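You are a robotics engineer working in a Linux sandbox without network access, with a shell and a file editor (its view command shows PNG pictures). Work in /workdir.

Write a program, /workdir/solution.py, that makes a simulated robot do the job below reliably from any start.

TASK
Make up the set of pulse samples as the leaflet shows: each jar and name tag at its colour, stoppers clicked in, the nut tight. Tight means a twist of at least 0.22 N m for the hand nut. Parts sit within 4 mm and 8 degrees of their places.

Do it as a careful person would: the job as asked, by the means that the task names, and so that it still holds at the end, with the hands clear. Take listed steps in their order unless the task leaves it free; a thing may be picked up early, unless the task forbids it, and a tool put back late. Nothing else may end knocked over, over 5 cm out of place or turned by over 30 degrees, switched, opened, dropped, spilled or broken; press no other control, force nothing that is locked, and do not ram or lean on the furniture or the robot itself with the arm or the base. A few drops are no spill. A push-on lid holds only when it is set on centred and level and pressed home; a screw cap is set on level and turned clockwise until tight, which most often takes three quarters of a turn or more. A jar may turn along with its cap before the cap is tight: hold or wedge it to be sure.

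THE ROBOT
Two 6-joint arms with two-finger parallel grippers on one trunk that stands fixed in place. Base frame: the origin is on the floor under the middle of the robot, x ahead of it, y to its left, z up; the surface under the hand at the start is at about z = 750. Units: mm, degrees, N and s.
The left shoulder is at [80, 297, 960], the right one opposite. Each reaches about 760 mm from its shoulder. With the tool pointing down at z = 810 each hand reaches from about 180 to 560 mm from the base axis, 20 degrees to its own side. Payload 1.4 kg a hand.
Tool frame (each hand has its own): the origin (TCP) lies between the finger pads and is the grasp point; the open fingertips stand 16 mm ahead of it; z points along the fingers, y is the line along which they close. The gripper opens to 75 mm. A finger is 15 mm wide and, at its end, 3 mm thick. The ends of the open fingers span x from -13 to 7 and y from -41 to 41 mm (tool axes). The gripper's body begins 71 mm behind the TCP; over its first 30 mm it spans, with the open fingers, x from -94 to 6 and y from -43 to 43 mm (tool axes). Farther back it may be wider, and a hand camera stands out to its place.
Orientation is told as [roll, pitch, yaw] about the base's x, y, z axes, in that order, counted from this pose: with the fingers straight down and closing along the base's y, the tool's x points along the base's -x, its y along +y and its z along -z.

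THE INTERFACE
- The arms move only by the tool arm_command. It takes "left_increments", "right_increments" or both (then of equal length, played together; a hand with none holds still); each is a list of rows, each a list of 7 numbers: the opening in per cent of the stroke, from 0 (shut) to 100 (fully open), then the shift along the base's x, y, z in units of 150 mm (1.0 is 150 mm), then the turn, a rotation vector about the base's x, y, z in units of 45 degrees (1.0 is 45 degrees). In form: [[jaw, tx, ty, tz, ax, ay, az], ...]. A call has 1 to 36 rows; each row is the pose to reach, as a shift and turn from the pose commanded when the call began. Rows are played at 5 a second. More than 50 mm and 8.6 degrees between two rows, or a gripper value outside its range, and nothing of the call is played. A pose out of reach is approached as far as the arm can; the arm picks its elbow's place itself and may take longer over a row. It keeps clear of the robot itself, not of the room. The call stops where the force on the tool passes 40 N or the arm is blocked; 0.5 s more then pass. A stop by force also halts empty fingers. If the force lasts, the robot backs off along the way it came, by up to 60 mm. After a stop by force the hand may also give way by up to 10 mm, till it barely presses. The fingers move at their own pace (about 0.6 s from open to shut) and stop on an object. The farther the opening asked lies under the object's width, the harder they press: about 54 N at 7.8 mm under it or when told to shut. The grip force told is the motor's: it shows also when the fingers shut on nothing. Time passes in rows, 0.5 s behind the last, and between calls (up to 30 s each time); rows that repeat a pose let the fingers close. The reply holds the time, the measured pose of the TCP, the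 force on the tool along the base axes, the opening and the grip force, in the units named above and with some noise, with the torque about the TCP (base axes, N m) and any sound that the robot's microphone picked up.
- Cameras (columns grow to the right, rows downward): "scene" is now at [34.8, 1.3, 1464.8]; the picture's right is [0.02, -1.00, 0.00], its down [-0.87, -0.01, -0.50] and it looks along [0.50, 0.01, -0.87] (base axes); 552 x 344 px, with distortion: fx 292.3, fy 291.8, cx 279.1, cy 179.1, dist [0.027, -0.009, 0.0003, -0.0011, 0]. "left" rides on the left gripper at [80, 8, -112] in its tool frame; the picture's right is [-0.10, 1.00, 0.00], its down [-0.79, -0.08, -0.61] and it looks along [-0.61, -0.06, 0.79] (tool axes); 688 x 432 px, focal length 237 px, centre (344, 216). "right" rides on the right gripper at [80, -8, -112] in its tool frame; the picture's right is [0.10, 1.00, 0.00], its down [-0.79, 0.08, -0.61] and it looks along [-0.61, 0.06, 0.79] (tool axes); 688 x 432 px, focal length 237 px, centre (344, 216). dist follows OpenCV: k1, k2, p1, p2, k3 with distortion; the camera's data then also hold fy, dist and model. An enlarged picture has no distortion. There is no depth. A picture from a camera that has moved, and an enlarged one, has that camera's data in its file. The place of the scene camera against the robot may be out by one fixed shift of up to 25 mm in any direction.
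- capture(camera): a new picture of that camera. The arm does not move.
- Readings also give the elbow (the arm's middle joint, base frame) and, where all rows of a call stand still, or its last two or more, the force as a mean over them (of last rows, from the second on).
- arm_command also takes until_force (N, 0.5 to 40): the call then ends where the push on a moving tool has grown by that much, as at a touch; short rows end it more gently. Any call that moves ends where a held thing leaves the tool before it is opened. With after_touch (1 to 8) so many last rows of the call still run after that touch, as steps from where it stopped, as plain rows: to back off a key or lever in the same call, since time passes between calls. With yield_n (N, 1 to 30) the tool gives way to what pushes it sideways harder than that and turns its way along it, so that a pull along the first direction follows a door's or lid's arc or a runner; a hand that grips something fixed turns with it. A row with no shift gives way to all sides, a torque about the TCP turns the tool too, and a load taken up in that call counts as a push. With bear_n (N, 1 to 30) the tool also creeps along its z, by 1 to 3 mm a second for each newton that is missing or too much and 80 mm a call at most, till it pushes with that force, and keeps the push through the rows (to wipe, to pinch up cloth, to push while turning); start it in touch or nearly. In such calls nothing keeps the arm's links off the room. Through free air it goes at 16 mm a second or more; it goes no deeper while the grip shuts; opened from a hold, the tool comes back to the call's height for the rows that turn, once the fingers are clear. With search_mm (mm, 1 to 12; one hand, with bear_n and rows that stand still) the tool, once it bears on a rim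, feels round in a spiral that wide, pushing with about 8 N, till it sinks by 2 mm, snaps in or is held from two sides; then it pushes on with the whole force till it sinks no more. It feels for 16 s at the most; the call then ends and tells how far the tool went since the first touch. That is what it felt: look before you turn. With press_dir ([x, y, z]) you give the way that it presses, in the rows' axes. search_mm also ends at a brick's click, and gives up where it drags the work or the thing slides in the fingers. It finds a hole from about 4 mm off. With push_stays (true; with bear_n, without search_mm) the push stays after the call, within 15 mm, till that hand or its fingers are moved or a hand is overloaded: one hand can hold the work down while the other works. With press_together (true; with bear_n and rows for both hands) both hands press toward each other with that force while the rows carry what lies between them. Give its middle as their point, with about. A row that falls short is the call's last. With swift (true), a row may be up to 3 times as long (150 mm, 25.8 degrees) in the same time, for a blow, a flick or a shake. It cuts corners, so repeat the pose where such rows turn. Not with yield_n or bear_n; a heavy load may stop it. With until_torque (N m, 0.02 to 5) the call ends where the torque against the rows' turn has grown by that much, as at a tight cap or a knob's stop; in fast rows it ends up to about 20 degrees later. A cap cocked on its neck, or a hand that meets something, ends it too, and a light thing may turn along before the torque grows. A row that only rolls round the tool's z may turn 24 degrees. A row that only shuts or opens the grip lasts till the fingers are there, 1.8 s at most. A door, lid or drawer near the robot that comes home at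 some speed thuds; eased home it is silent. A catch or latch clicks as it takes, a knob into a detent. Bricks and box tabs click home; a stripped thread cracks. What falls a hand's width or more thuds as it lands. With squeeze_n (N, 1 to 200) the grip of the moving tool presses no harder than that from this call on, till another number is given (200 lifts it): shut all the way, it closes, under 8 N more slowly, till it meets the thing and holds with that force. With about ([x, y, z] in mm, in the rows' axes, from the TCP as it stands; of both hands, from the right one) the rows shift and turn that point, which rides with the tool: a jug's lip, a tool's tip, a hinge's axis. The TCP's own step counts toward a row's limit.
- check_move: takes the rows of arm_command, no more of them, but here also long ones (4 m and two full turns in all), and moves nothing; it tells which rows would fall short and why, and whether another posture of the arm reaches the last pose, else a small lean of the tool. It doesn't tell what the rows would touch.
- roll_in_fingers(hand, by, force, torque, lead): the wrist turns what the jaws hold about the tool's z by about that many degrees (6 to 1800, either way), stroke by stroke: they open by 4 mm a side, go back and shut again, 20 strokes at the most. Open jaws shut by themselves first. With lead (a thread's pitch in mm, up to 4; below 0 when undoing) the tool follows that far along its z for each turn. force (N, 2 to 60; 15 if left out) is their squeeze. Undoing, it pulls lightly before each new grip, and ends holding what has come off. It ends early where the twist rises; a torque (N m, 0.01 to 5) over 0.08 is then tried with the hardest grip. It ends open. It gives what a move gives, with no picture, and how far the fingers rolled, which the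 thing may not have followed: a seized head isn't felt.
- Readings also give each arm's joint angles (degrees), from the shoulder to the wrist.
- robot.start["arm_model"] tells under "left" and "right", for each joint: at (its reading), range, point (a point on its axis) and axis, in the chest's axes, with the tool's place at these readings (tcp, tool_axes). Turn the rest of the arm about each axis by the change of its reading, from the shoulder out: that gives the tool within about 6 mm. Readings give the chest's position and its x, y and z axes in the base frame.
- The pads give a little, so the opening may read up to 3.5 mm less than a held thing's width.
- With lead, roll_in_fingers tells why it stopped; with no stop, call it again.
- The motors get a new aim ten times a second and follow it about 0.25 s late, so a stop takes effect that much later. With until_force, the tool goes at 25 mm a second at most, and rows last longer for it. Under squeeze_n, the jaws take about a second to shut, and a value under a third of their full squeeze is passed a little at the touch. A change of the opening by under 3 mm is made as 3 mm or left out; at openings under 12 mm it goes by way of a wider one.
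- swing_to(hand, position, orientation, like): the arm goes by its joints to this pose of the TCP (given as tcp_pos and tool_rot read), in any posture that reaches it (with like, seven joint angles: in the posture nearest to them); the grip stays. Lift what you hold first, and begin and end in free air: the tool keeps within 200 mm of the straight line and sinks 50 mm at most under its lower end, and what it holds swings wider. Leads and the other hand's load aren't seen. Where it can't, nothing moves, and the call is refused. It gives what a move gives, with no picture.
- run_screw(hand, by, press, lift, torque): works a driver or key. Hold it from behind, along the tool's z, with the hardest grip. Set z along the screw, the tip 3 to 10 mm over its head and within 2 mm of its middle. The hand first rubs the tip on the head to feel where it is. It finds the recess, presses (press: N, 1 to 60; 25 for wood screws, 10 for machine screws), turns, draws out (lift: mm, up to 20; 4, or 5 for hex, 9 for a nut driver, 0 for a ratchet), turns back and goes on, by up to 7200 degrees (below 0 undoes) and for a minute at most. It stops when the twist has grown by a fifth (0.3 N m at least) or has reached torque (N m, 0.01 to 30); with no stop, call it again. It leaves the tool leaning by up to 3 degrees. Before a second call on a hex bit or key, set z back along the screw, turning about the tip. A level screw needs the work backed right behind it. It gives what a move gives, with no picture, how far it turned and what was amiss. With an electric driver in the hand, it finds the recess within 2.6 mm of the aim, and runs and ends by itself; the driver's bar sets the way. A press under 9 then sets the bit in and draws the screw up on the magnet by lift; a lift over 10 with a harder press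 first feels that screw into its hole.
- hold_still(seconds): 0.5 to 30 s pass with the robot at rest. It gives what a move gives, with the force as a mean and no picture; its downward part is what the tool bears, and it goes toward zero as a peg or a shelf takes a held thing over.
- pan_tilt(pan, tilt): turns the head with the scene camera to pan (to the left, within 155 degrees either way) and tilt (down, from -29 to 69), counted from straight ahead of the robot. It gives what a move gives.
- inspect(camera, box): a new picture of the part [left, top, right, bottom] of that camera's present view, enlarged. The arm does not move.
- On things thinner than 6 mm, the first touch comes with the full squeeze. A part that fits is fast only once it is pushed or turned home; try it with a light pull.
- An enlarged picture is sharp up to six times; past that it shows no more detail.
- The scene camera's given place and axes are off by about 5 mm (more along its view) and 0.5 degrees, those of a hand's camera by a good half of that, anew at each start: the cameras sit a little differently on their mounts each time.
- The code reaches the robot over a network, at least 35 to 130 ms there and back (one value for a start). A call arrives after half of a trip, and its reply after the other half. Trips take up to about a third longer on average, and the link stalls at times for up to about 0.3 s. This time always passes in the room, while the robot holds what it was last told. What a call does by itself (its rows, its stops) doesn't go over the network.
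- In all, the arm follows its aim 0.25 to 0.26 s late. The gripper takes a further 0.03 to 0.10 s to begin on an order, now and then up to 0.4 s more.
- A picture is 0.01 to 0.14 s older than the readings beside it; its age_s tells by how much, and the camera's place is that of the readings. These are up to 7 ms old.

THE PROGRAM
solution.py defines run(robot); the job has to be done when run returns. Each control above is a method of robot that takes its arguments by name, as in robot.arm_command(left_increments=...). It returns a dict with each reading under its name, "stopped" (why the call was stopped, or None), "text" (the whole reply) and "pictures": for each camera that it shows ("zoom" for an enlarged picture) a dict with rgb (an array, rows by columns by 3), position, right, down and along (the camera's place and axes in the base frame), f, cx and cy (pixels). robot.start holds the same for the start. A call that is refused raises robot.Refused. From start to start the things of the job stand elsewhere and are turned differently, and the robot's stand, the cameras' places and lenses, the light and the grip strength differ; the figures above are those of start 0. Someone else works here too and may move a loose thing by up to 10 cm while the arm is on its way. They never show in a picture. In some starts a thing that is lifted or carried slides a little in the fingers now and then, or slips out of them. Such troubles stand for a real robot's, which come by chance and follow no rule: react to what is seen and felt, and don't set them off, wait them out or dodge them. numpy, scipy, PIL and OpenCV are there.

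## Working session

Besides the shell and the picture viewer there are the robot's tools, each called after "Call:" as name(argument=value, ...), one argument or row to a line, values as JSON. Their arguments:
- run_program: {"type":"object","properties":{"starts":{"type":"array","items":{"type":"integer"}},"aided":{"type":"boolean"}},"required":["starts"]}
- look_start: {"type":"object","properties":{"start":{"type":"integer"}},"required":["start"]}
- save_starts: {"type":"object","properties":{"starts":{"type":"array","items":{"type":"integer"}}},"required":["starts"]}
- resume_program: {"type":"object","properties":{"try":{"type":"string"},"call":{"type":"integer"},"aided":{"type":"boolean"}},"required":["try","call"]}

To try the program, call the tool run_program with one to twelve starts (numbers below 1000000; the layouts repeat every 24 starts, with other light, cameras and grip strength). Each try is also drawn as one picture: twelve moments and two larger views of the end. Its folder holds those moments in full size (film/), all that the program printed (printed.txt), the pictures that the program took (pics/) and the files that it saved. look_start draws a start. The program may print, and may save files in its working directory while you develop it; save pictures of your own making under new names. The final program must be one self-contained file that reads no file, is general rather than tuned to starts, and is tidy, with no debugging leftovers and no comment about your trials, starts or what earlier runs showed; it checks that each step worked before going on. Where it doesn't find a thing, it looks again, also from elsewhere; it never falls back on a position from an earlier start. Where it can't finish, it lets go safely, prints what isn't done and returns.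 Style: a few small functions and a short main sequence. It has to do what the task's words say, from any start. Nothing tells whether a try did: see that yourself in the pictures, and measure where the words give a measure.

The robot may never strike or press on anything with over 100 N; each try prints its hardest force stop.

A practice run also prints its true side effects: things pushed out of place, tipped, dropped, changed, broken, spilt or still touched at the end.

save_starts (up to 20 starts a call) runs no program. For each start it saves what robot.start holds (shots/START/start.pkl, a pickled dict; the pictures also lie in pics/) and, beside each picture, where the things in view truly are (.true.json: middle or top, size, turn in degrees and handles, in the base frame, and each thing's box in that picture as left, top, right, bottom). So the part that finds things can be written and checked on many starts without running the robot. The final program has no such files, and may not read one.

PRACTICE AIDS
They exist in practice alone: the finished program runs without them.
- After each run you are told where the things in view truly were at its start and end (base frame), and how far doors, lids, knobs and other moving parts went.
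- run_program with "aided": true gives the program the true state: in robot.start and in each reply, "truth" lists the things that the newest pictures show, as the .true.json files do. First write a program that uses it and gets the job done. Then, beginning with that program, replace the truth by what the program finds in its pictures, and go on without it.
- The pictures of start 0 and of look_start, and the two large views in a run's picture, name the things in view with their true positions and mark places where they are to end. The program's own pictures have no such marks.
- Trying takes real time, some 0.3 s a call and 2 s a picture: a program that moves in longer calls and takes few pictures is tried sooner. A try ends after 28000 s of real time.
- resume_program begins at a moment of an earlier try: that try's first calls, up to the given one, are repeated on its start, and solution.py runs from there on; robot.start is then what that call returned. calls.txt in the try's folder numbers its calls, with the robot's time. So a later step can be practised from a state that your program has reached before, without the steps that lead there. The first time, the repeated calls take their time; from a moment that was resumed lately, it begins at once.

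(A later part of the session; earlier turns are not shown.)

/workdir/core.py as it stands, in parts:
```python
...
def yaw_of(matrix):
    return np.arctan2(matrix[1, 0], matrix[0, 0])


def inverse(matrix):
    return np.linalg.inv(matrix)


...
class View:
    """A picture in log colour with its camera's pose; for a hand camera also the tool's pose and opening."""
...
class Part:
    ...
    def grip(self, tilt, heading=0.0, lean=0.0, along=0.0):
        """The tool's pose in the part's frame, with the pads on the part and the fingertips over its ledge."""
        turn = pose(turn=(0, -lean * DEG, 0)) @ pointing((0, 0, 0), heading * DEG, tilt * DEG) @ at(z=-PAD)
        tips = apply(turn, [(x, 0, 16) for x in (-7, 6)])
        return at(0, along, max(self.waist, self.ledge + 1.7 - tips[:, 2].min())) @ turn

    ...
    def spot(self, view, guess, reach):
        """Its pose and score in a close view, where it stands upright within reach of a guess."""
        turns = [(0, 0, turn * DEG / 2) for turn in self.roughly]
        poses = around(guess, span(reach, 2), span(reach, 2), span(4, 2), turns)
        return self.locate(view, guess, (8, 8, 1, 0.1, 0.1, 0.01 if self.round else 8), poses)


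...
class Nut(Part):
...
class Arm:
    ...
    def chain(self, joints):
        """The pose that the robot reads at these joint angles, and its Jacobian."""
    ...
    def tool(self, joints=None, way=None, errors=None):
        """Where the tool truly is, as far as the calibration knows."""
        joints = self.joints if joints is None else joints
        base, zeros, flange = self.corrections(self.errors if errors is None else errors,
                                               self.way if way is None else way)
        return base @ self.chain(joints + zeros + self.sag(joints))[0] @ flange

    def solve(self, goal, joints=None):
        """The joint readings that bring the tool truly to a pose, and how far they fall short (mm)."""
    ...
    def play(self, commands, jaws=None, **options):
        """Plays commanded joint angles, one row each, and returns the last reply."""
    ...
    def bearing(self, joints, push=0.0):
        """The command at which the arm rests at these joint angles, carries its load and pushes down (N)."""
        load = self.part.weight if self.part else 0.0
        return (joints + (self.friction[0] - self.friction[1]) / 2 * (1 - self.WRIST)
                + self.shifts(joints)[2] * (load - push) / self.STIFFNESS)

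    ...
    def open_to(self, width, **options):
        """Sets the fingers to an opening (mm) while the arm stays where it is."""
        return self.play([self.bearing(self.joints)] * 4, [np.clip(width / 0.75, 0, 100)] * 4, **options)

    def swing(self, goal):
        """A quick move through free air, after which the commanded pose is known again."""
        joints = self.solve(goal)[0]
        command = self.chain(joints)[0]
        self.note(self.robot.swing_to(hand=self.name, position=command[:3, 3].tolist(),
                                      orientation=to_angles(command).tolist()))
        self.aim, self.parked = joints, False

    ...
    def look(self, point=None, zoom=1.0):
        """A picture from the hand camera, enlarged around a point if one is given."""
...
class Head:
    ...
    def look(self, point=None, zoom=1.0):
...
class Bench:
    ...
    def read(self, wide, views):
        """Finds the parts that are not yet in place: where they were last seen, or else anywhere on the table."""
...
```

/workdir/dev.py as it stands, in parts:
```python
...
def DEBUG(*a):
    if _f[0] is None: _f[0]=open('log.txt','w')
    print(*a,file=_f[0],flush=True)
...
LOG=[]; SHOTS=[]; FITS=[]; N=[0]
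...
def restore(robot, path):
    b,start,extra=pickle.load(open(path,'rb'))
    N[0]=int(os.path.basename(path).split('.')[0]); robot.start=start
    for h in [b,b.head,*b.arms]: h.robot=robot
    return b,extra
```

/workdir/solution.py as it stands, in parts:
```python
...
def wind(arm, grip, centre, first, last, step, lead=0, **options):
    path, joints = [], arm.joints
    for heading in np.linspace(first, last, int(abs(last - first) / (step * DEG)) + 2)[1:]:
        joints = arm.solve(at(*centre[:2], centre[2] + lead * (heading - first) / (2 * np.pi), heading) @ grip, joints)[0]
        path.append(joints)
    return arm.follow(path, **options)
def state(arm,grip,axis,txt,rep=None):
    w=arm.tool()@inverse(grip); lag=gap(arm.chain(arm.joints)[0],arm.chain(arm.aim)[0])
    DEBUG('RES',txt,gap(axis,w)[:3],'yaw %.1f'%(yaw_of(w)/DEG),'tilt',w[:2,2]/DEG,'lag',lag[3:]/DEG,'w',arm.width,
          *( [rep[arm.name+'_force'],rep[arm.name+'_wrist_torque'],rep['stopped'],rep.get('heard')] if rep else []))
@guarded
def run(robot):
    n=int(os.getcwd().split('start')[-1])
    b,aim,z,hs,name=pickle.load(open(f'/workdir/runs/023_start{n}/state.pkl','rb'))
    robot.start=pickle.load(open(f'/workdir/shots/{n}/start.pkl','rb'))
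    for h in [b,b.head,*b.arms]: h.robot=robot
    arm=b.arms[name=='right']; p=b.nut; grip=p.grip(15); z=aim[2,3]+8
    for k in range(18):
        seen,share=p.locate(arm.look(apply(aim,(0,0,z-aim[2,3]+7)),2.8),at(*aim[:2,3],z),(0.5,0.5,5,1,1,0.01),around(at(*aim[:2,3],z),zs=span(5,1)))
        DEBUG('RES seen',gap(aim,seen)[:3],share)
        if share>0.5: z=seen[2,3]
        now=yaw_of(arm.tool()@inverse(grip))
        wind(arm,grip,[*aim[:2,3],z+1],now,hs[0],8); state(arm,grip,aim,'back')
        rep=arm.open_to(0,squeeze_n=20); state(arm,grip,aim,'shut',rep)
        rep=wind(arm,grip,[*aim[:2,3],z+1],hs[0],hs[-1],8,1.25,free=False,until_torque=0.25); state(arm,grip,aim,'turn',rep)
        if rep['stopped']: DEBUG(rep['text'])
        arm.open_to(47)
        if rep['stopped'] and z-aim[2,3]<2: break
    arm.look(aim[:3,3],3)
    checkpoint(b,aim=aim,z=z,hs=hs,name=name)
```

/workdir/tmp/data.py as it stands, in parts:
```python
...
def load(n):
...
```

```bash
cd /workdir && grep -v "see hand nut" runs/024_start2/log.txt | cut -c1-200 | head -110
```

```text
RES seen [1.4  0.12 7.9 ] 0.6033057851239669
RES back [ 1.17  1.57 10.09] yaw 54.9 tilt [-0.05  0.13] lag [0.95 0.44 0.21] w 46.7
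RES shut [ 1.45  2.13 10.48] yaw 55.0 tilt [0.   0.25] lag [ 0.02 -0.2  -0.03] w 35.2 [2.4, -2.0, 0.9] [-0.01, 0.05, -0.02] None None
RES turn [-0.78 -0.72  8.9 ] yaw -124.8 tilt [ 0.01 -0.06] lag [-0.03  0.89 -0.78] w 35.2 [-10.7, 5.9, -0.9] [0.07, -0.06, 0.09] None None
RES seen [1.65 0.66 7.3 ] 0.6446280991735537
RES back [0.84 1.74 9.08] yaw 54.9 tilt [0.04 0.22] lag [1.05 0.38 0.27] w 47.0
RES shut [1.25 2.03 9.58] yaw 55.0 tilt [-0.02  0.27] lag [-0.07 -0.13 -0.07] w 35.2 [-3.3, 2.7, -0.4] [-0.03, 0.01, -0.02] None None
RES turn [-0.76 -0.97  8.21] yaw -124.9 tilt [-0.11  0.13] lag [ 0.13  0.97 -0.62] w 35.2 [-9.4, 5.3, -0.9] [0.16, 0.11, 0.11] None None
RES seen [1.84 0.58 6.76] 0.6446280991735537
RES back [1.46 0.9  8.48] yaw 54.7 tilt [0.   0.01] lag [0.83 0.38 0.48] w 47.0
RES shut [1.45 1.71 9.18] yaw 54.7 tilt [ 0.04 -0.04] lag [-0.15 -0.18  0.04] w 34.9 [2.4, -0.7, 0.5] [-0.04, 0.07, 0.0] None None
RES turn [-0.83 -0.61  8.09] yaw -125.0 tilt [ 0.13 -0.03] lag [ 0.02  0.79 -0.56] w 34.9 [-11.7, 6.6, 0.1] [-0.09, -0.29, 0.07] None None
RES seen [2.05 0.67 6.23] 0.743801652892562
RES back [0.63 1.13 7.81] yaw 54.7 tilt [0.38 0.23] lag [1.08 0.07 0.49] w 47.0
RES shut [1.35 1.92 8.43] yaw 54.8 tilt [0.29 0.29] lag [-0.01 -0.   -0.11] w 34.9 [-1.1, 0.8, -0.6] [-0.03, -0.02, -0.05] None None
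RES turn [-0.57 -0.13  6.91] yaw -125.0 tilt [-0.05  0.06] lag [ 0.12  1.03 -0.64] w 34.9 [-9.3, 5.5, 0.1] [0.09, 0.02, 0.11] None None
RES seen [1.09 0.3  4.67] 0.6528925619834711
RES back [1.48 1.28 5.49] yaw 54.8 tilt [-0.09  0.17] lag [1.07 0.58 0.38] w 47.0
RES shut [1.55 2.29 5.89] yaw 55.0 tilt [-0.03  0.16] lag [-0.07 -0.16 -0.11] w 34.9 [-1.3, 0.6, -0.3] [-0.07, -0.03, -0.01] None None
RES turn [-1.1 -0.2  4.8] yaw -125.2 tilt [0.04 0.02] lag [ 0.11  0.98 -0.43] w 34.9 [-10.4, 5.3, -0.4] [0.02, -0.04, 0.06] None None
RES seen [1.9  0.58 5.19] 0.7355371900826446
RES back [1.45 1.09 6.37] yaw 54.8 tilt [0.03 0.1 ] lag [1.01 0.49 0.4 ] w 47.0
RES shut [1.2  1.78 6.86] yaw 54.9 tilt [0.15 0.14] lag [-0.03 -0.23 -0.07] w 34.9 [-2.6, 1.6, 0.4] [-0.04, -0.02, -0.04] None None
RES turn [-0.71 -0.47  5.3 ] yaw -125.1 tilt [ 0.06 -0.1 ] lag [-0.01  0.95 -0.48] w 34.9 [-11.6, 6.0, 0.6] [-0.04, -0.22, 0.09] None None
RES seen [1.77 0.33 4.51] 0.7768595041322314
RES back [0.21 1.56 5.21] yaw 54.9 tilt [0.41 0.2 ] lag [1.11 0.1  0.34] w 46.7
RES shut [1.14 1.7  5.72] yaw 54.9 tilt [0.29 0.4 ] lag [ 0.14  0.03 -0.  ] w 34.9 [3.0, -2.5, 1.5] [0.07, 0.09, -0.01] None None
RES turn [-1.05 -0.67  4.51] yaw -124.8 tilt [-0.09 -0.13] lag [-0.08  1.1  -0.78] w 34.6 [-10.4, 5.7, 0.7] [0.09, 0.07, 0.11] None None
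RES seen [ 0.73 -0.78  2.44] 0.47107438016528924
RES back [0.68 2.65 4.77] yaw 54.9 tilt [ 0.2  -0.02] lag [0.91 0.3  0.33] w 46.7
RES shut [1.62 2.58 5.27] yaw 54.9 tilt [0.07 0.19] lag [0.15 0.05 0.01] w 34.6 [3.3, -2.4, 0.9] [0.0, 0.04, 0.0] None None
RES turn [-1.29 -1.15  3.88] yaw -125.1 tilt [ 0.3  -0.16] lag [-0.09  0.71 -0.52] w 34.6 [-11.1, 5.5, 0.6] [-0.1, -0.24, 0.09] None None
RES seen [1.47 0.34 2.89] 0.7107438016528925
RES back [0.31 1.16 2.81] yaw 54.7 tilt [0.41 0.22] lag [1.16 0.1  0.56] w 47.4
RES shut [0.75 1.24 3.22] yaw 54.7 tilt [0.29 0.28] lag [-0.    0.01 -0.03] w 34.6 [1.1, -0.6, 0.5] [0.03, 0.06, -0.05] None None
RES turn [-1.66 -0.34  2.5 ] yaw -125.0 tilt [0.19 0.18] lag [ 0.21  0.82 -0.6 ] w 34.6 [-8.9, 4.3, 0.2] [0.15, 0.16, 0.09] None None
RES seen [1.56 0.53 2.36] 0.71900826446281
RES back [1.97 1.79 3.49] yaw 54.9 tilt [-0.09  0.18] lag [1.11 0.56 0.34] w 47.4
RES shut [1.73 2.48 4.18] yaw 54.9 tilt [0.04 0.21] lag [-0.03 -0.23  0.02] w 34.2 [0.5, 0.7, 0.6] [0.02, 0.19, 0.0] None None
RES turn [-1.26 -1.5   2.88] yaw -125.3 tilt [0.19 0.04] lag [ 0.08  0.82 -0.37] w 34.2 [-11.7, 6.9, -0.4] [-0.04, -0.27, 0.07] None None
RES seen [1.96 0.73 2.06] 0.6859504132231405
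RES back [1.06 2.06 3.09] yaw 54.8 tilt [-0.06  0.27] lag [1.21 0.53 0.43] w 47.4
RES shut [2.03 2.74 4.28] yaw 55.0 tilt [-0.01  0.37] lag [ 0.02 -0.16 -0.17] w 34.2 [0.0, 0.2, -0.3] [0.03, 0.02, 0.02] None None
RES turn [-1.29 -1.17  3.28] yaw -124.9 tilt [0.28 0.21] lag [ 0.25  0.75 -0.78] w 34.2 [-11.2, 6.5, 0.9] [-0.01, -0.13, 0.1] None None
RES seen [1.68 0.23 1.18] 0.7851239669421488
RES back [2.52 0.36 1.39] yaw 54.9 tilt [-0.26  0.29] lag [1.24 0.74 0.35] w 47.4
RES shut [1.1  1.71 1.76] yaw 55.0 tilt [0.13 0.16] lag [-0.21 -0.5  -0.07] w 34.2 [-2.4, 2.5, 1.0] [0.01, 0.03, 0.03] None None
   [59] arm_command stopped=stopped in row 7 (left hand): the torque grew by the amount asked; the commanded pose is now the measured one []
RES turn [ 0.76 -0.51  1.82] yaw 19.8 tilt [-0.51 -0.11] lag [0. 0. 0.] w 34.2 [0.4, 0.5, 0.2] [0.03, -0.02, -0.19] stopped in row 7 (left hand): the torque grew by the amount asked; the commanded pos
time: 341.1
left_tcp_pos: [457.3, 30.1, 857.3]
left_tool_rot: [-0.3, -13.7, 17.6]
left_force: [0.4, 0.5, 0.2]
left_wrist_torque: [0.03, -0.02, -0.19]
left_width: 34.2
left_grasp_force: 16.3
left_joint angles: [33.8, 49.2, 0.0, 61.3, 60.6, 100.5, 50.6]
left_elbow: [242.9, 178.0, 1132.1]
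right_tcp_pos: [59.5, -500.5, 989.4]
right_tool_rot: [0.0, -0.2, -84.9]
right_force: [-0.2, -0.2, -0.3]
right_wrist_torque: [0.01, -0.01, 0.03]
right_width: 74.9
right_grasp_force: 0.0
right_joint angles: [-89.2, -6.2, 0.0, 108.3, 77.7, 90.0, -4.3]
right_elbow: [60.1, -292.1, 1221.9]
left joints allow a turn about the tool's z of: [170.0, -60.0]
chest position: [-0.0, -0.0, 960.0]
chest axes: [[1.0, 0.0, 0.0], [0.0, 1.0, 0.0], [0.0, 0.0, 1.0]]
head pan, tilt: [-6.5, 60.6]
stopped in row 7 (left hand): the torque grew by the amount asked; the commanded pose is now the measured one
```

View /workdir/runs/024_start2/fits0.png

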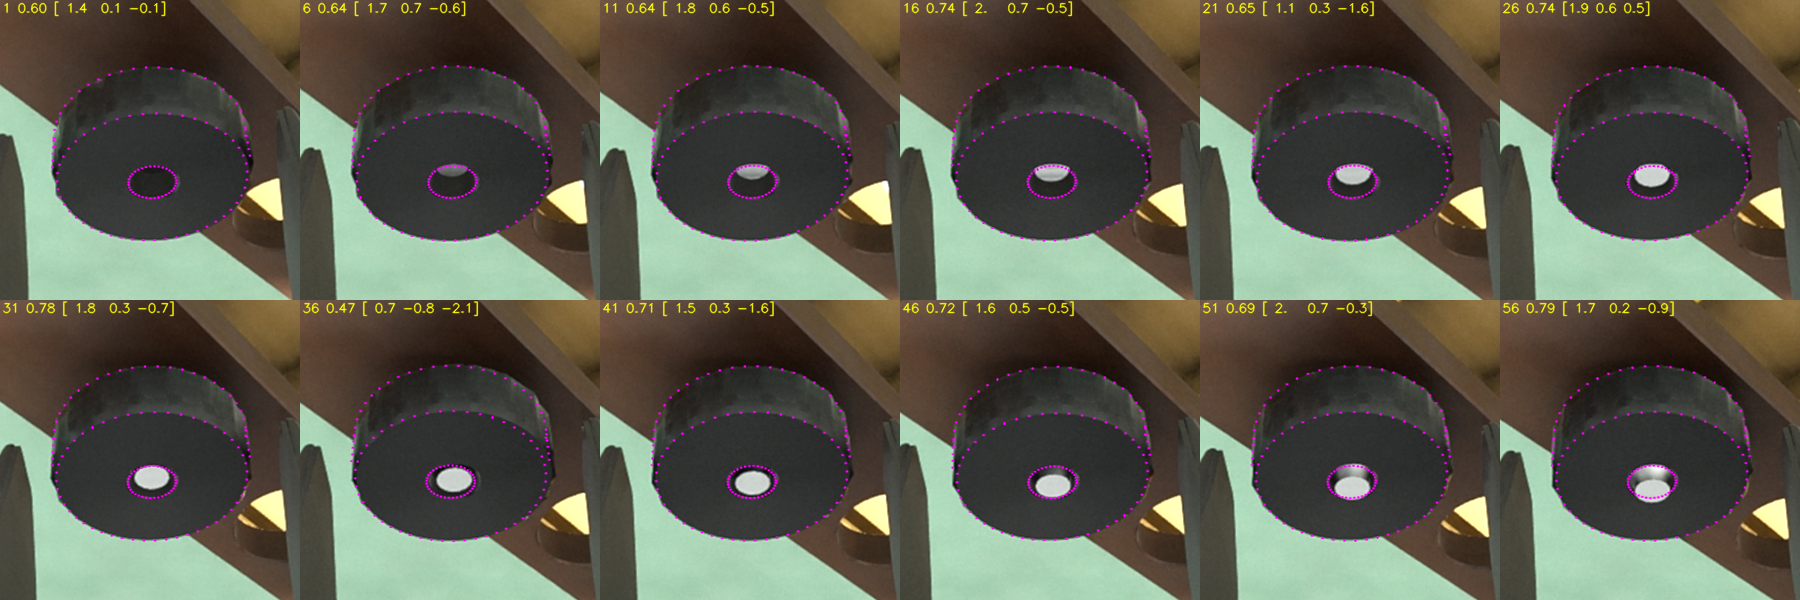

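```bash
cd /workdir && ls runs/024_start2/ck; tail -2 runs/024_start2/calls.txt; python - <<'EOF'
s=open('solution.py').read()
s=s[:s.index('@guarded')]+'''@guarded
def run(robot):
    b,e=restore(robot,'/workdir/runs/024_start2/ck/61.pkl')
    aim,z,hs=e['aim'],e['z'],e['hs']
    arm=b.arms[e['name']=='right']; p=b.nut; grip=p.grip(15); c=[*aim[:2,3],z+1]
    now=yaw_of(arm.tool()@inverse(grip))
    mid=(hs[0]+hs[-1])/2
    wind(arm,grip,c,now,mid,8); state(arm,grip,aim,'back')
    rep=arm.open_to(0,squeeze_n=200); state(arm,grip,aim,'shut',rep)
    j0=arm.joints; base=arm.bearing(j0)
    d=np.linalg.solve(arm.chain(j0)[1],[0,0,0,0,0,-1.0])
    DEBUG('d',d)
    for k in range(1,25):
        cmd=base+d*arm.WRIST*k*0.5*DEG
        rep=arm.play([cmd]*3)
        DEBUG(k*0.5,'J',(arm.joints-j0)[3:]/DEG,'lag',(cmd-arm.joints)[3:]/DEG,rep['left_wrist_torque'],rep.get('heard'))
        if k in (8,16,24):
            v=arm.look(aim[:3,3],1.5); t,_,c=fit(v,TRAY,b.tray,(3,3,1,0.15,0.15,1.5),(12,8,5,3,2)); DEBUG('tray',gap(b.tray,t)/np.repeat([1,DEG],3),c)
    for k in range(24,-1,-4):
        cmd=base+d*arm.WRIST*k*0.5*DEG
        rep=arm.play([cmd]*3)
        DEBUG(k*0.5,'J',(arm.joints-j0)[3:]/DEG,'lag',(cmd-arm.joints)[3:]/DEG,rep['left_wrist_torque'],rep.get('heard'))
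    arm.open_to(47); arm.look(aim[:3,3],3)
'''
open('solution.py','w').write(s)
EOF
```

```text
61.pkl
129 342.5 s arm_command
130 342.6 s inspect
```

Call:
resume_program(
  try="024_start2",
  call=130,
)

```text
start 2: the program ran to its end; ended at 386 s after 38 calls; force stops 0; side effects: none; picture: runs/025_start2/film.png
truly, at the start (base frame, mm): black sample jar middle [486.0, 386.0, 781.0], turned -95.0 degrees; black name tag middle [545.0, 86.0, 772.0], turned -90.0 degrees; red sample jar middle [344.0, 157.0, 781.0], turned -127.0 degrees; red name tag middle [559.0, -167.0, 772.0], turned -84.0 degrees; green sample jar middle [408.0, 316.0, 781.0], turned -152.0 degrees; green name tag middle [545.0, 152.0, 772.0], turned -90.0 degrees; yellow sample jar middle [415.0, 392.0, 781.0], turned 156.0 degrees; yellow name tag middle [545.0, 218.0, 772.0], turned -90.0 degrees; white sample jar middle [312.0, 387.0, 781.0], turned 34.0 degrees; white name tag middle [546.0, -35.0, 772.0], turned -84.0 degrees; orange sample jar middle [514.0, 455.0, 781.0], turned -160.0 degrees; orange name tag middle [552.0, -101.0, 772.0], turned -84.0 degrees; keeper bar middle [629.0, 19.0, 769.0], turned -88.0 degrees; small stopper middle [360.0, -326.0, 765.0], turned 166.0 degrees; small stopper middle [314.0, -449.0, 765.0], turned 53.0 degrees; small stopper middle [385.0, -248.0, 765.0], turned 76.0 degrees
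truly, at the end (base frame, mm): black name tag middle [545.0, 86.0, 772.0], turned -90.0 degrees; red sample jar middle [344.0, 157.0, 781.0], turned -127.0 degrees; red name tag middle [559.0, -167.0, 772.0], turned -84.0 degrees; green name tag middle [545.0, 152.0, 772.0], turned -90.0 degrees; yellow name tag middle [545.0, 218.0, 772.0], turned -90.0 degrees; white name tag middle [546.0, -35.0, 772.0], turned -84.0 degrees; orange name tag middle [552.0, -101.0, 772.0], turned -84.0 degrees; keeper bar middle [459.0, 30.0, 829.0], turned -88.0 degrees; small stopper middle [360.0, -326.0, 765.0], turned 166.0 degrees; small stopper middle [314.0, -449.0, 765.0], turned 53.0 degrees; small stopper middle [385.0, -248.0, 765.0], turned 76.0 degrees; small stopper middle [583.0, -294.0, 765.0], turned 20.0 degrees; small stopper middle [567.0, -382.0, 765.0], turned -7.0 degrees; small stopper middle [503.0, -499.0, 765.0], turned 68.0 degrees; hand nut middle [460.0, 30.0, 842.0], turned -69.0 degrees; sample stand middle [447.0, 30.0, 801.0], turned -90.0 degrees
real 92s calls 99
```

```bash
cd /workdir && cat runs/025_start2/log.txt | cut -c1-200
```

```text
RES back [-2.3   0.5  -2.67] yaw -33.7 tilt [ 0.68 -0.4 ] lag [-1.49 -1.56 -2.  ] w 47.4
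RES shut [-1.86  1.2  -3.36] yaw -33.5 tilt [ 0.58 -0.65] lag [-0.36 -0.07 -0.15] w 34.6 [0.9, -0.9, 0.2] [0.16, 0.05, -0.17] None None
d [ 0.01  0.02 -0.04  0.04 -0.24 -0.97]
0.5 J [0.  0.1 0.1] lag [ 0.02 -0.22 -0.58] [0.12, -0.03, -0.13] None
1.0 J [ 0.04  0.11 -0.  ] lag [ 0.01 -0.34 -0.96] [0.16, -0.11, -0.05] None
1.5 J [ 0.04  0.11 -0.  ] lag [ 0.03 -0.47 -1.45] [-0.03, 0.0, -0.03] None
2.0 J [ 0.02  0.11 -0.  ] lag [ 0.06 -0.59 -1.93] [0.03, -0.02, -0.01] None
2.5 J [ 0.03  0.08 -0.1 ] lag [ 0.07 -0.68 -2.32] [0.06, 0.0, 0.03] None
3.0 J [ 0.03  0.08 -0.2 ] lag [ 0.1 -0.8 -2.7] [0.29, -0.07, 0.14] None
3.5 J [ 0.03  0.11 -0.3 ] lag [ 0.12 -0.94 -3.08] [0.39, -0.13, 0.21] None
4.0 J [ 0.02  0.1  -0.6 ] lag [ 0.15 -1.05 -3.26] [0.38, -0.18, 0.28] None
tray [-0.51 -0.76 -0.24 -0.09  0.02 -0.19] 285
4.5 J [-0.01  0.09 -0.9 ] lag [ 0.2  -1.16 -3.45] [0.43, -0.11, 0.28] None
5.0 J [-0.01  0.09 -1.2 ] lag [ 0.22 -1.28 -3.63] [0.45, -0.18, 0.34] None
5.5 J [ 0.05  0.01 -1.6 ] lag [ 0.19 -1.31 -3.71] [0.4, -0.23, 0.31] None
6.0 J [ 0.1  -0.01 -2.1 ] lag [ 0.16 -1.41 -3.7 ] [0.25, -0.22, 0.3] None
6.5 J [ 0.09 -0.21 -2.9 ] lag [ 0.19 -1.33 -3.38] [0.27, -0.28, 0.28] None
7.0 J [ 0.1  -0.29 -3.3 ] lag [ 0.2  -1.37 -3.45] [-0.01, -0.23, 0.24] None
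7.5 J [ 0.11 -0.39 -3.8 ] lag [ 0.21 -1.39 -3.44] [0.17, -0.23, 0.24] None
8.0 J [ 0.12 -0.5  -4.5 ] lag [ 0.22 -1.4  -3.22] [-0.02, -0.24, 0.3] None
tray [-0.53 -0.52 -0.14 -0.07  0.04 -0.23] 276
8.5 J [ 0.22 -0.59 -4.8 ] lag [ 0.15 -1.43 -3.4 ] [0.22, -0.22, 0.26] None
9.0 J [ 0.24 -0.72 -5.49] lag [ 0.15 -1.42 -3.19] [0.27, -0.25, 0.26] None
9.5 J [ 0.23 -0.79 -5.9 ] lag [ 0.17 -1.47 -3.27] [0.3, -0.23, 0.27] None
10.0 J [ 0.28 -0.89 -6.3 ] lag [ 0.15 -1.48 -3.35] [0.25, -0.26, 0.24] None
10.5 J [ 0.32 -0.9  -6.7 ] lag [ 0.13 -1.59 -3.44] [0.16, -0.21, 0.32] None
11.0 J [ 0.37 -1.09 -7.3 ] lag [ 0.1  -1.52 -3.32] [-0.05, -0.21, 0.34] None
11.5 J [ 0.42 -1.19 -7.6 ] lag [ 0.07 -1.53 -3.5 ] [0.24, -0.24, 0.24] None
12.0 J [ 0.43 -1.29 -8.2 ] lag [ 0.08 -1.55 -3.38] [0.17, -0.22, 0.29] None
tray [-0.29 -0.15  0.2  -0.03  0.08 -0.29] 270
12.0 J [ 0.44 -1.4  -8.6 ] lag [ 0.08 -1.45 -2.98] [-0.04, -0.23, 0.26] None
10.0 J [ 0.53 -1.31 -8.4 ] lag [-0.1  -1.06 -1.26] [0.02, -0.05, -0.04] None
8.0 J [ 0.51 -1.22 -8.19] lag [-0.17 -0.68  0.47] [0.05, -0.1, -0.25] None
6.0 J [ 0.5  -0.92 -7.09] lag [-0.25 -0.5   1.3 ] [0.14, -0.03, -0.4] None
4.0 J [ 0.45 -0.59 -5.4 ] lag [-0.28 -0.36  1.54] [0.3, 0.01, -0.36] None
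2.0 J [ 0.35  0.1  -2.8 ] lag [-0.26 -0.57  0.87] [0.27, -0.02, -0.27] None
0.0 J [ 0.34  0.7  -0.5 ] lag [-0.34 -0.7   0.5 ] [0.28, -0.08, -0.23] None
```

```bash
cd /workdir && python - <<'EOF'
s=open('solution.py').read()
s=s[:s.index('@guarded')]+'''def tr(robot):
    return [{k:v for k,v in t.items() if k not in('box','size')} for t in robot.truth or [] if 'nut' in str(t) or 'stand' in str(t.get('name'))]
@guarded
def run(robot):
    b,e=restore(robot,'/workdir/runs/024_start2/ck/61.pkl')
    aim,z,hs=e['aim'],e['z'],e['hs']
    arm=b.arms[e['name']=='right']; p=b.nut; grip=p.grip(15); c=[*aim[:2,3],z+1]
    state(arm,grip,aim,'start'); arm.swing(arm.tool()); state(arm,grip,aim,'swung',LOG[-1][3])
    now=yaw_of(arm.tool()@inverse(grip))
    wind(arm,grip,c,now,hs[0],8); state(arm,grip,aim,'back')
    rep=arm.open_to(0,squeeze_n=200); state(arm,grip,aim,'shut',rep)
    arm.look(aim[:3,3],3); DEBUG(tr(robot))
    h=hs[0]
    for k in range(1,16):
        rep=wind(arm,grip,c,h,h-5*DEG,1,free=False,hold=3); h-=5*DEG
        state(arm,grip,aim,'turn %.1f'%(h/DEG),rep)
        arm.look(aim[:3,3],3); DEBUG([(t.get('name'),t.get('turn'),t.get('middle')) for t in tr(robot)])
        if rep['left_wrist_torque'][2]>0.8: break
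    arm.open_to(47); arm.look(aim[:3,3],3)
'''
open('solution.py','w').write(s)
EOF
```

```text
(no output)
```

Call:
resume_program(
  try="024_start2",
  call=130,
  aided=true,
)

```text
start 2: the program ran to its end; ended at 369 s after 22 calls; force stops 0; side effects: none; picture: runs/026_start2/film.png
truly, at the start (base frame, mm): black sample jar middle [486.0, 386.0, 781.0], turned -95.0 degrees; black name tag middle [545.0, 86.0, 772.0], turned -90.0 degrees; red sample jar middle [344.0, 157.0, 781.0], turned -127.0 degrees; red name tag middle [559.0, -167.0, 772.0], turned -84.0 degrees; green sample jar middle [408.0, 316.0, 781.0], turned -152.0 degrees; green name tag middle [545.0, 152.0, 772.0], turned -90.0 degrees; yellow sample jar middle [415.0, 392.0, 781.0], turned 156.0 degrees; yellow name tag middle [545.0, 218.0, 772.0], turned -90.0 degrees; white sample jar middle [312.0, 387.0, 781.0], turned 34.0 degrees; white name tag middle [546.0, -35.0, 772.0], turned -84.0 degrees; orange sample jar middle [514.0, 455.0, 781.0], turned -160.0 degrees; orange name tag middle [552.0, -101.0, 772.0], turned -84.0 degrees; keeper bar middle [629.0, 19.0, 769.0], turned -88.0 degrees; small stopper middle [360.0, -326.0, 765.0], turned 166.0 degrees; small stopper middle [314.0, -449.0, 765.0], turned 53.0 degrees; small stopper middle [385.0, -248.0, 765.0], turned 76.0 degrees
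truly, at the end (base frame, mm): black sample jar middle [486.0, 386.0, 781.0], turned -95.0 degrees; black name tag middle [545.0, 86.0, 772.0], turned -90.0 degrees; red sample jar middle [344.0, 157.0, 781.0], turned -127.0 degrees; red name tag middle [559.0, -167.0, 772.0], turned -84.0 degrees; green sample jar middle [408.0, 316.0, 781.0], turned -152.0 degrees; green name tag middle [545.0, 152.0, 772.0], turned -90.0 degrees; yellow sample jar middle [415.0, 392.0, 781.0], turned 156.0 degrees; yellow name tag middle [545.0, 218.0, 772.0], turned -90.0 degrees; white name tag middle [546.0, -35.0, 772.0], turned -84.0 degrees; orange sample jar middle [514.0, 455.0, 781.0], turned -160.0 degrees; orange name tag middle [552.0, -101.0, 772.0], turned -84.0 degrees; keeper bar middle [460.0, 29.0, 829.0], turned -91.0 degrees; small stopper middle [360.0, -326.0, 765.0], turned 166.0 degrees; small stopper middle [314.0, -449.0, 765.0], turned 53.0 degrees; small stopper middle [385.0, -248.0, 765.0], turned 76.0 degrees; small stopper middle [583.0, -294.0, 765.0], turned 20.0 degrees
real 52s calls 83
```

```bash
cd /workdir && cat runs/026_start2/log.txt | cut -c1-600
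```

```text
RES start [ 0.83 -1.39  1.68] yaw 20.7 tilt [-0.56  0.14] lag [ 0.15 -0.09 -0.98] w 47.4
RES swung [ 0.89 -1.03  1.91] yaw 20.6 tilt [-0.57  0.09] lag [-0.04  0.01  0.1 ] w 47.4 [0.0, -0.1, 0.8] [0.03, 0.01, 0.03] None None
RES back [0.97 0.03 2.89] yaw 54.8 tilt [-0.18  0.26] lag [1.23 0.71 0.76] w 47.4
RES shut [-0.08 -0.18  3.47] yaw 54.6 tilt [-0.03  0.26] lag [-0.08 -0.27  0.17] w 34.2 [0.8, -1.2, 0.3] [0.02, 0.07, -0.05] None None
[]
RES turn 49.8 [-0.43 -0.78  3.63] yaw 51.7 tilt [-0.15  0.21] lag [-0.33 -0.95 -2.5 ] w 34.2 [8.1, -5.6, 2.4] [-0.02, -0.1, 0.39] None None
[]
RES turn 44.8 [0.22 0.6  3.64] yaw 47.2 tilt [0.05 0.2 ] lag [-0.98 -0.89 -2.89] w 34.2 [8.4, -6.6, 1.1] [0.01, -0.18, 0.48] None None
[]
RES turn 39.8 [-1.05 -0.7   3.79] yaw 42.4 tilt [-0.09  0.38] lag [-0.85 -0.73 -3.53] w 34.2 [9.5, -7.2, 2.7] [0.28, 0.35, 0.53] None None
[]
RES turn 34.8 [0.21 0.66 3.41] yaw 38.0 tilt [0.01 0.4 ] lag [-0.82 -0.87 -3.68] w 34.2 [9.9, -7.4, 3.1] [0.3, 0.26, 0.63] None None
[]
RES turn 29.8 [ 0.44 -0.11  3.74] yaw 33.8 tilt [0.01 0.31] lag [-0.92 -0.91 -4.88] w 34.2 [6.4, -4.8, 1.0] [-0.12, -0.08, 0.7] None None
[]
RES turn 24.8 [1.21 0.38 3.63] yaw 29.3 tilt [-0.32  0.42] lag [-0.79 -0.61 -5.45] w 33.9 [7.7, -5.2, 2.3] [-0.15, -0.09, 0.75] None None
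[]
RES turn 19.8 [ 1.69 -0.27  3.36] yaw 23.0 tilt [-0.33  0.42] lag [-0.76 -0.57 -4.3 ] w 33.9 [4.1, -3.4, -1.4] [0.28, 0.18, 0.45] None None
[]
RES turn 14.8 [ 1.99 -0.63  3.42] yaw 19.5 tilt [-0.61  0.58] lag [-0.6  -0.37 -5.76] w 33.6 [8.8, -7.5, 1.7] [0.17, 0.28, 0.89] None None
[]
```

```bash
cd /workdir && python - <<'EOF'
import pickle,glob,collections
C=collections.Counter()
for f in sorted(glob.glob('runs/0[12]*/log.pkl')):
    try: L=pickle.load(open(f,'rb'))
    except Exception as e: continue
    L=L[0] if isinstance(L,tuple) else L
    for n,name,k,r in L:
        if r.get('heard'): C[repr(r['heard'])[:200]]+=1
        if r.get('stopped'): C['STOP '+r['stopped'][:200]]+=1
for k,v in C.most_common(30): print(v,k)
EOF
python - <<'EOF'
import sys; sys.path.insert(0,'/workdir')
import pickle,glob,cv2,numpy as np
from core import *
np.set_printoptions(precision=2,suppress=True,linewidth=200)
F=[]
for f in sorted(glob.glob('/workdir/runs/02[234]*/log.pkl')):
    for e in pickle.load(open(f,'rb'))[1]:
        if e['cls']=='Nut' and not e['held'] and e['where'][2,3]<760 and e['score']>0.55: F.append(e)
print(len(F))
for dr,top in ((0,15.7),(0.15,15.7),(0.3,15.7),(0.15,16),(0.3,16)):
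    Nut.profile=((9, 0), (9, 5.6), (17.4+dr, 5.6), (17.4+dr, 14.6), (16.6+dr, top))
    out=[]
    for e in F:
        lens=dict(e['lens'],rgb=cv2.imdecode(e['png'],1)); v=View(lens,e['camera'],e['balance'],e['tool'],e['opening'])
        g=e['where'].copy(); g[2,3]=750
        w,s=Nut('n','black',None).spot(v,g,4); out.append((w[2,3]-750,s))
    out=np.array(out); print(dr,top,out[:,0],out.mean(0))
EOF
```

```text
9 'snap'
2 STOP stopped in row 4 (left hand): it sank and bears again, or is held from two sides; the commanded pose is now the measured one
2 STOP stopped in row 4 (right hand): it sank and bears again, or is held from two sides; the commanded pose is now the measured one
1 STOP stopped in row 6 (right hand): the arm was blocked; the commanded pose is now the measured one
1 STOP stopped in row 9 (left hand): the held thing left the tool; the commanded pose is now the measured one
1 STOP stopped in row 7 (left hand): the torque grew by the amount asked; the commanded pose is now the measured one
10
0 15.7 [ 1.68  1.11  1.88  2.36  0.65  0.49 -0.17  1.96  1.37  2.13] [1.34 0.77]
0.15 15.7 [ 0.72  0.38  0.86  1.56  0.1   0.18 -0.65  0.76  0.38  1.13] [0.54 0.77]
0.3 15.7 [-0.29 -0.42 -0.07  0.79 -0.33 -0.06 -1.03 -0.03 -0.42  0.15] [-0.17  0.77]
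0.15 16 [ 0.36  0.03  0.57  1.35 -0.22 -0.12 -0.83  0.75 -0.32  0.67] [0.22 0.74]
0.3 16 [-0.6  -0.74 -0.37  0.5  -0.71 -0.25 -1.37 -0.54 -1.02 -1.33] [-0.64  0.75]
```

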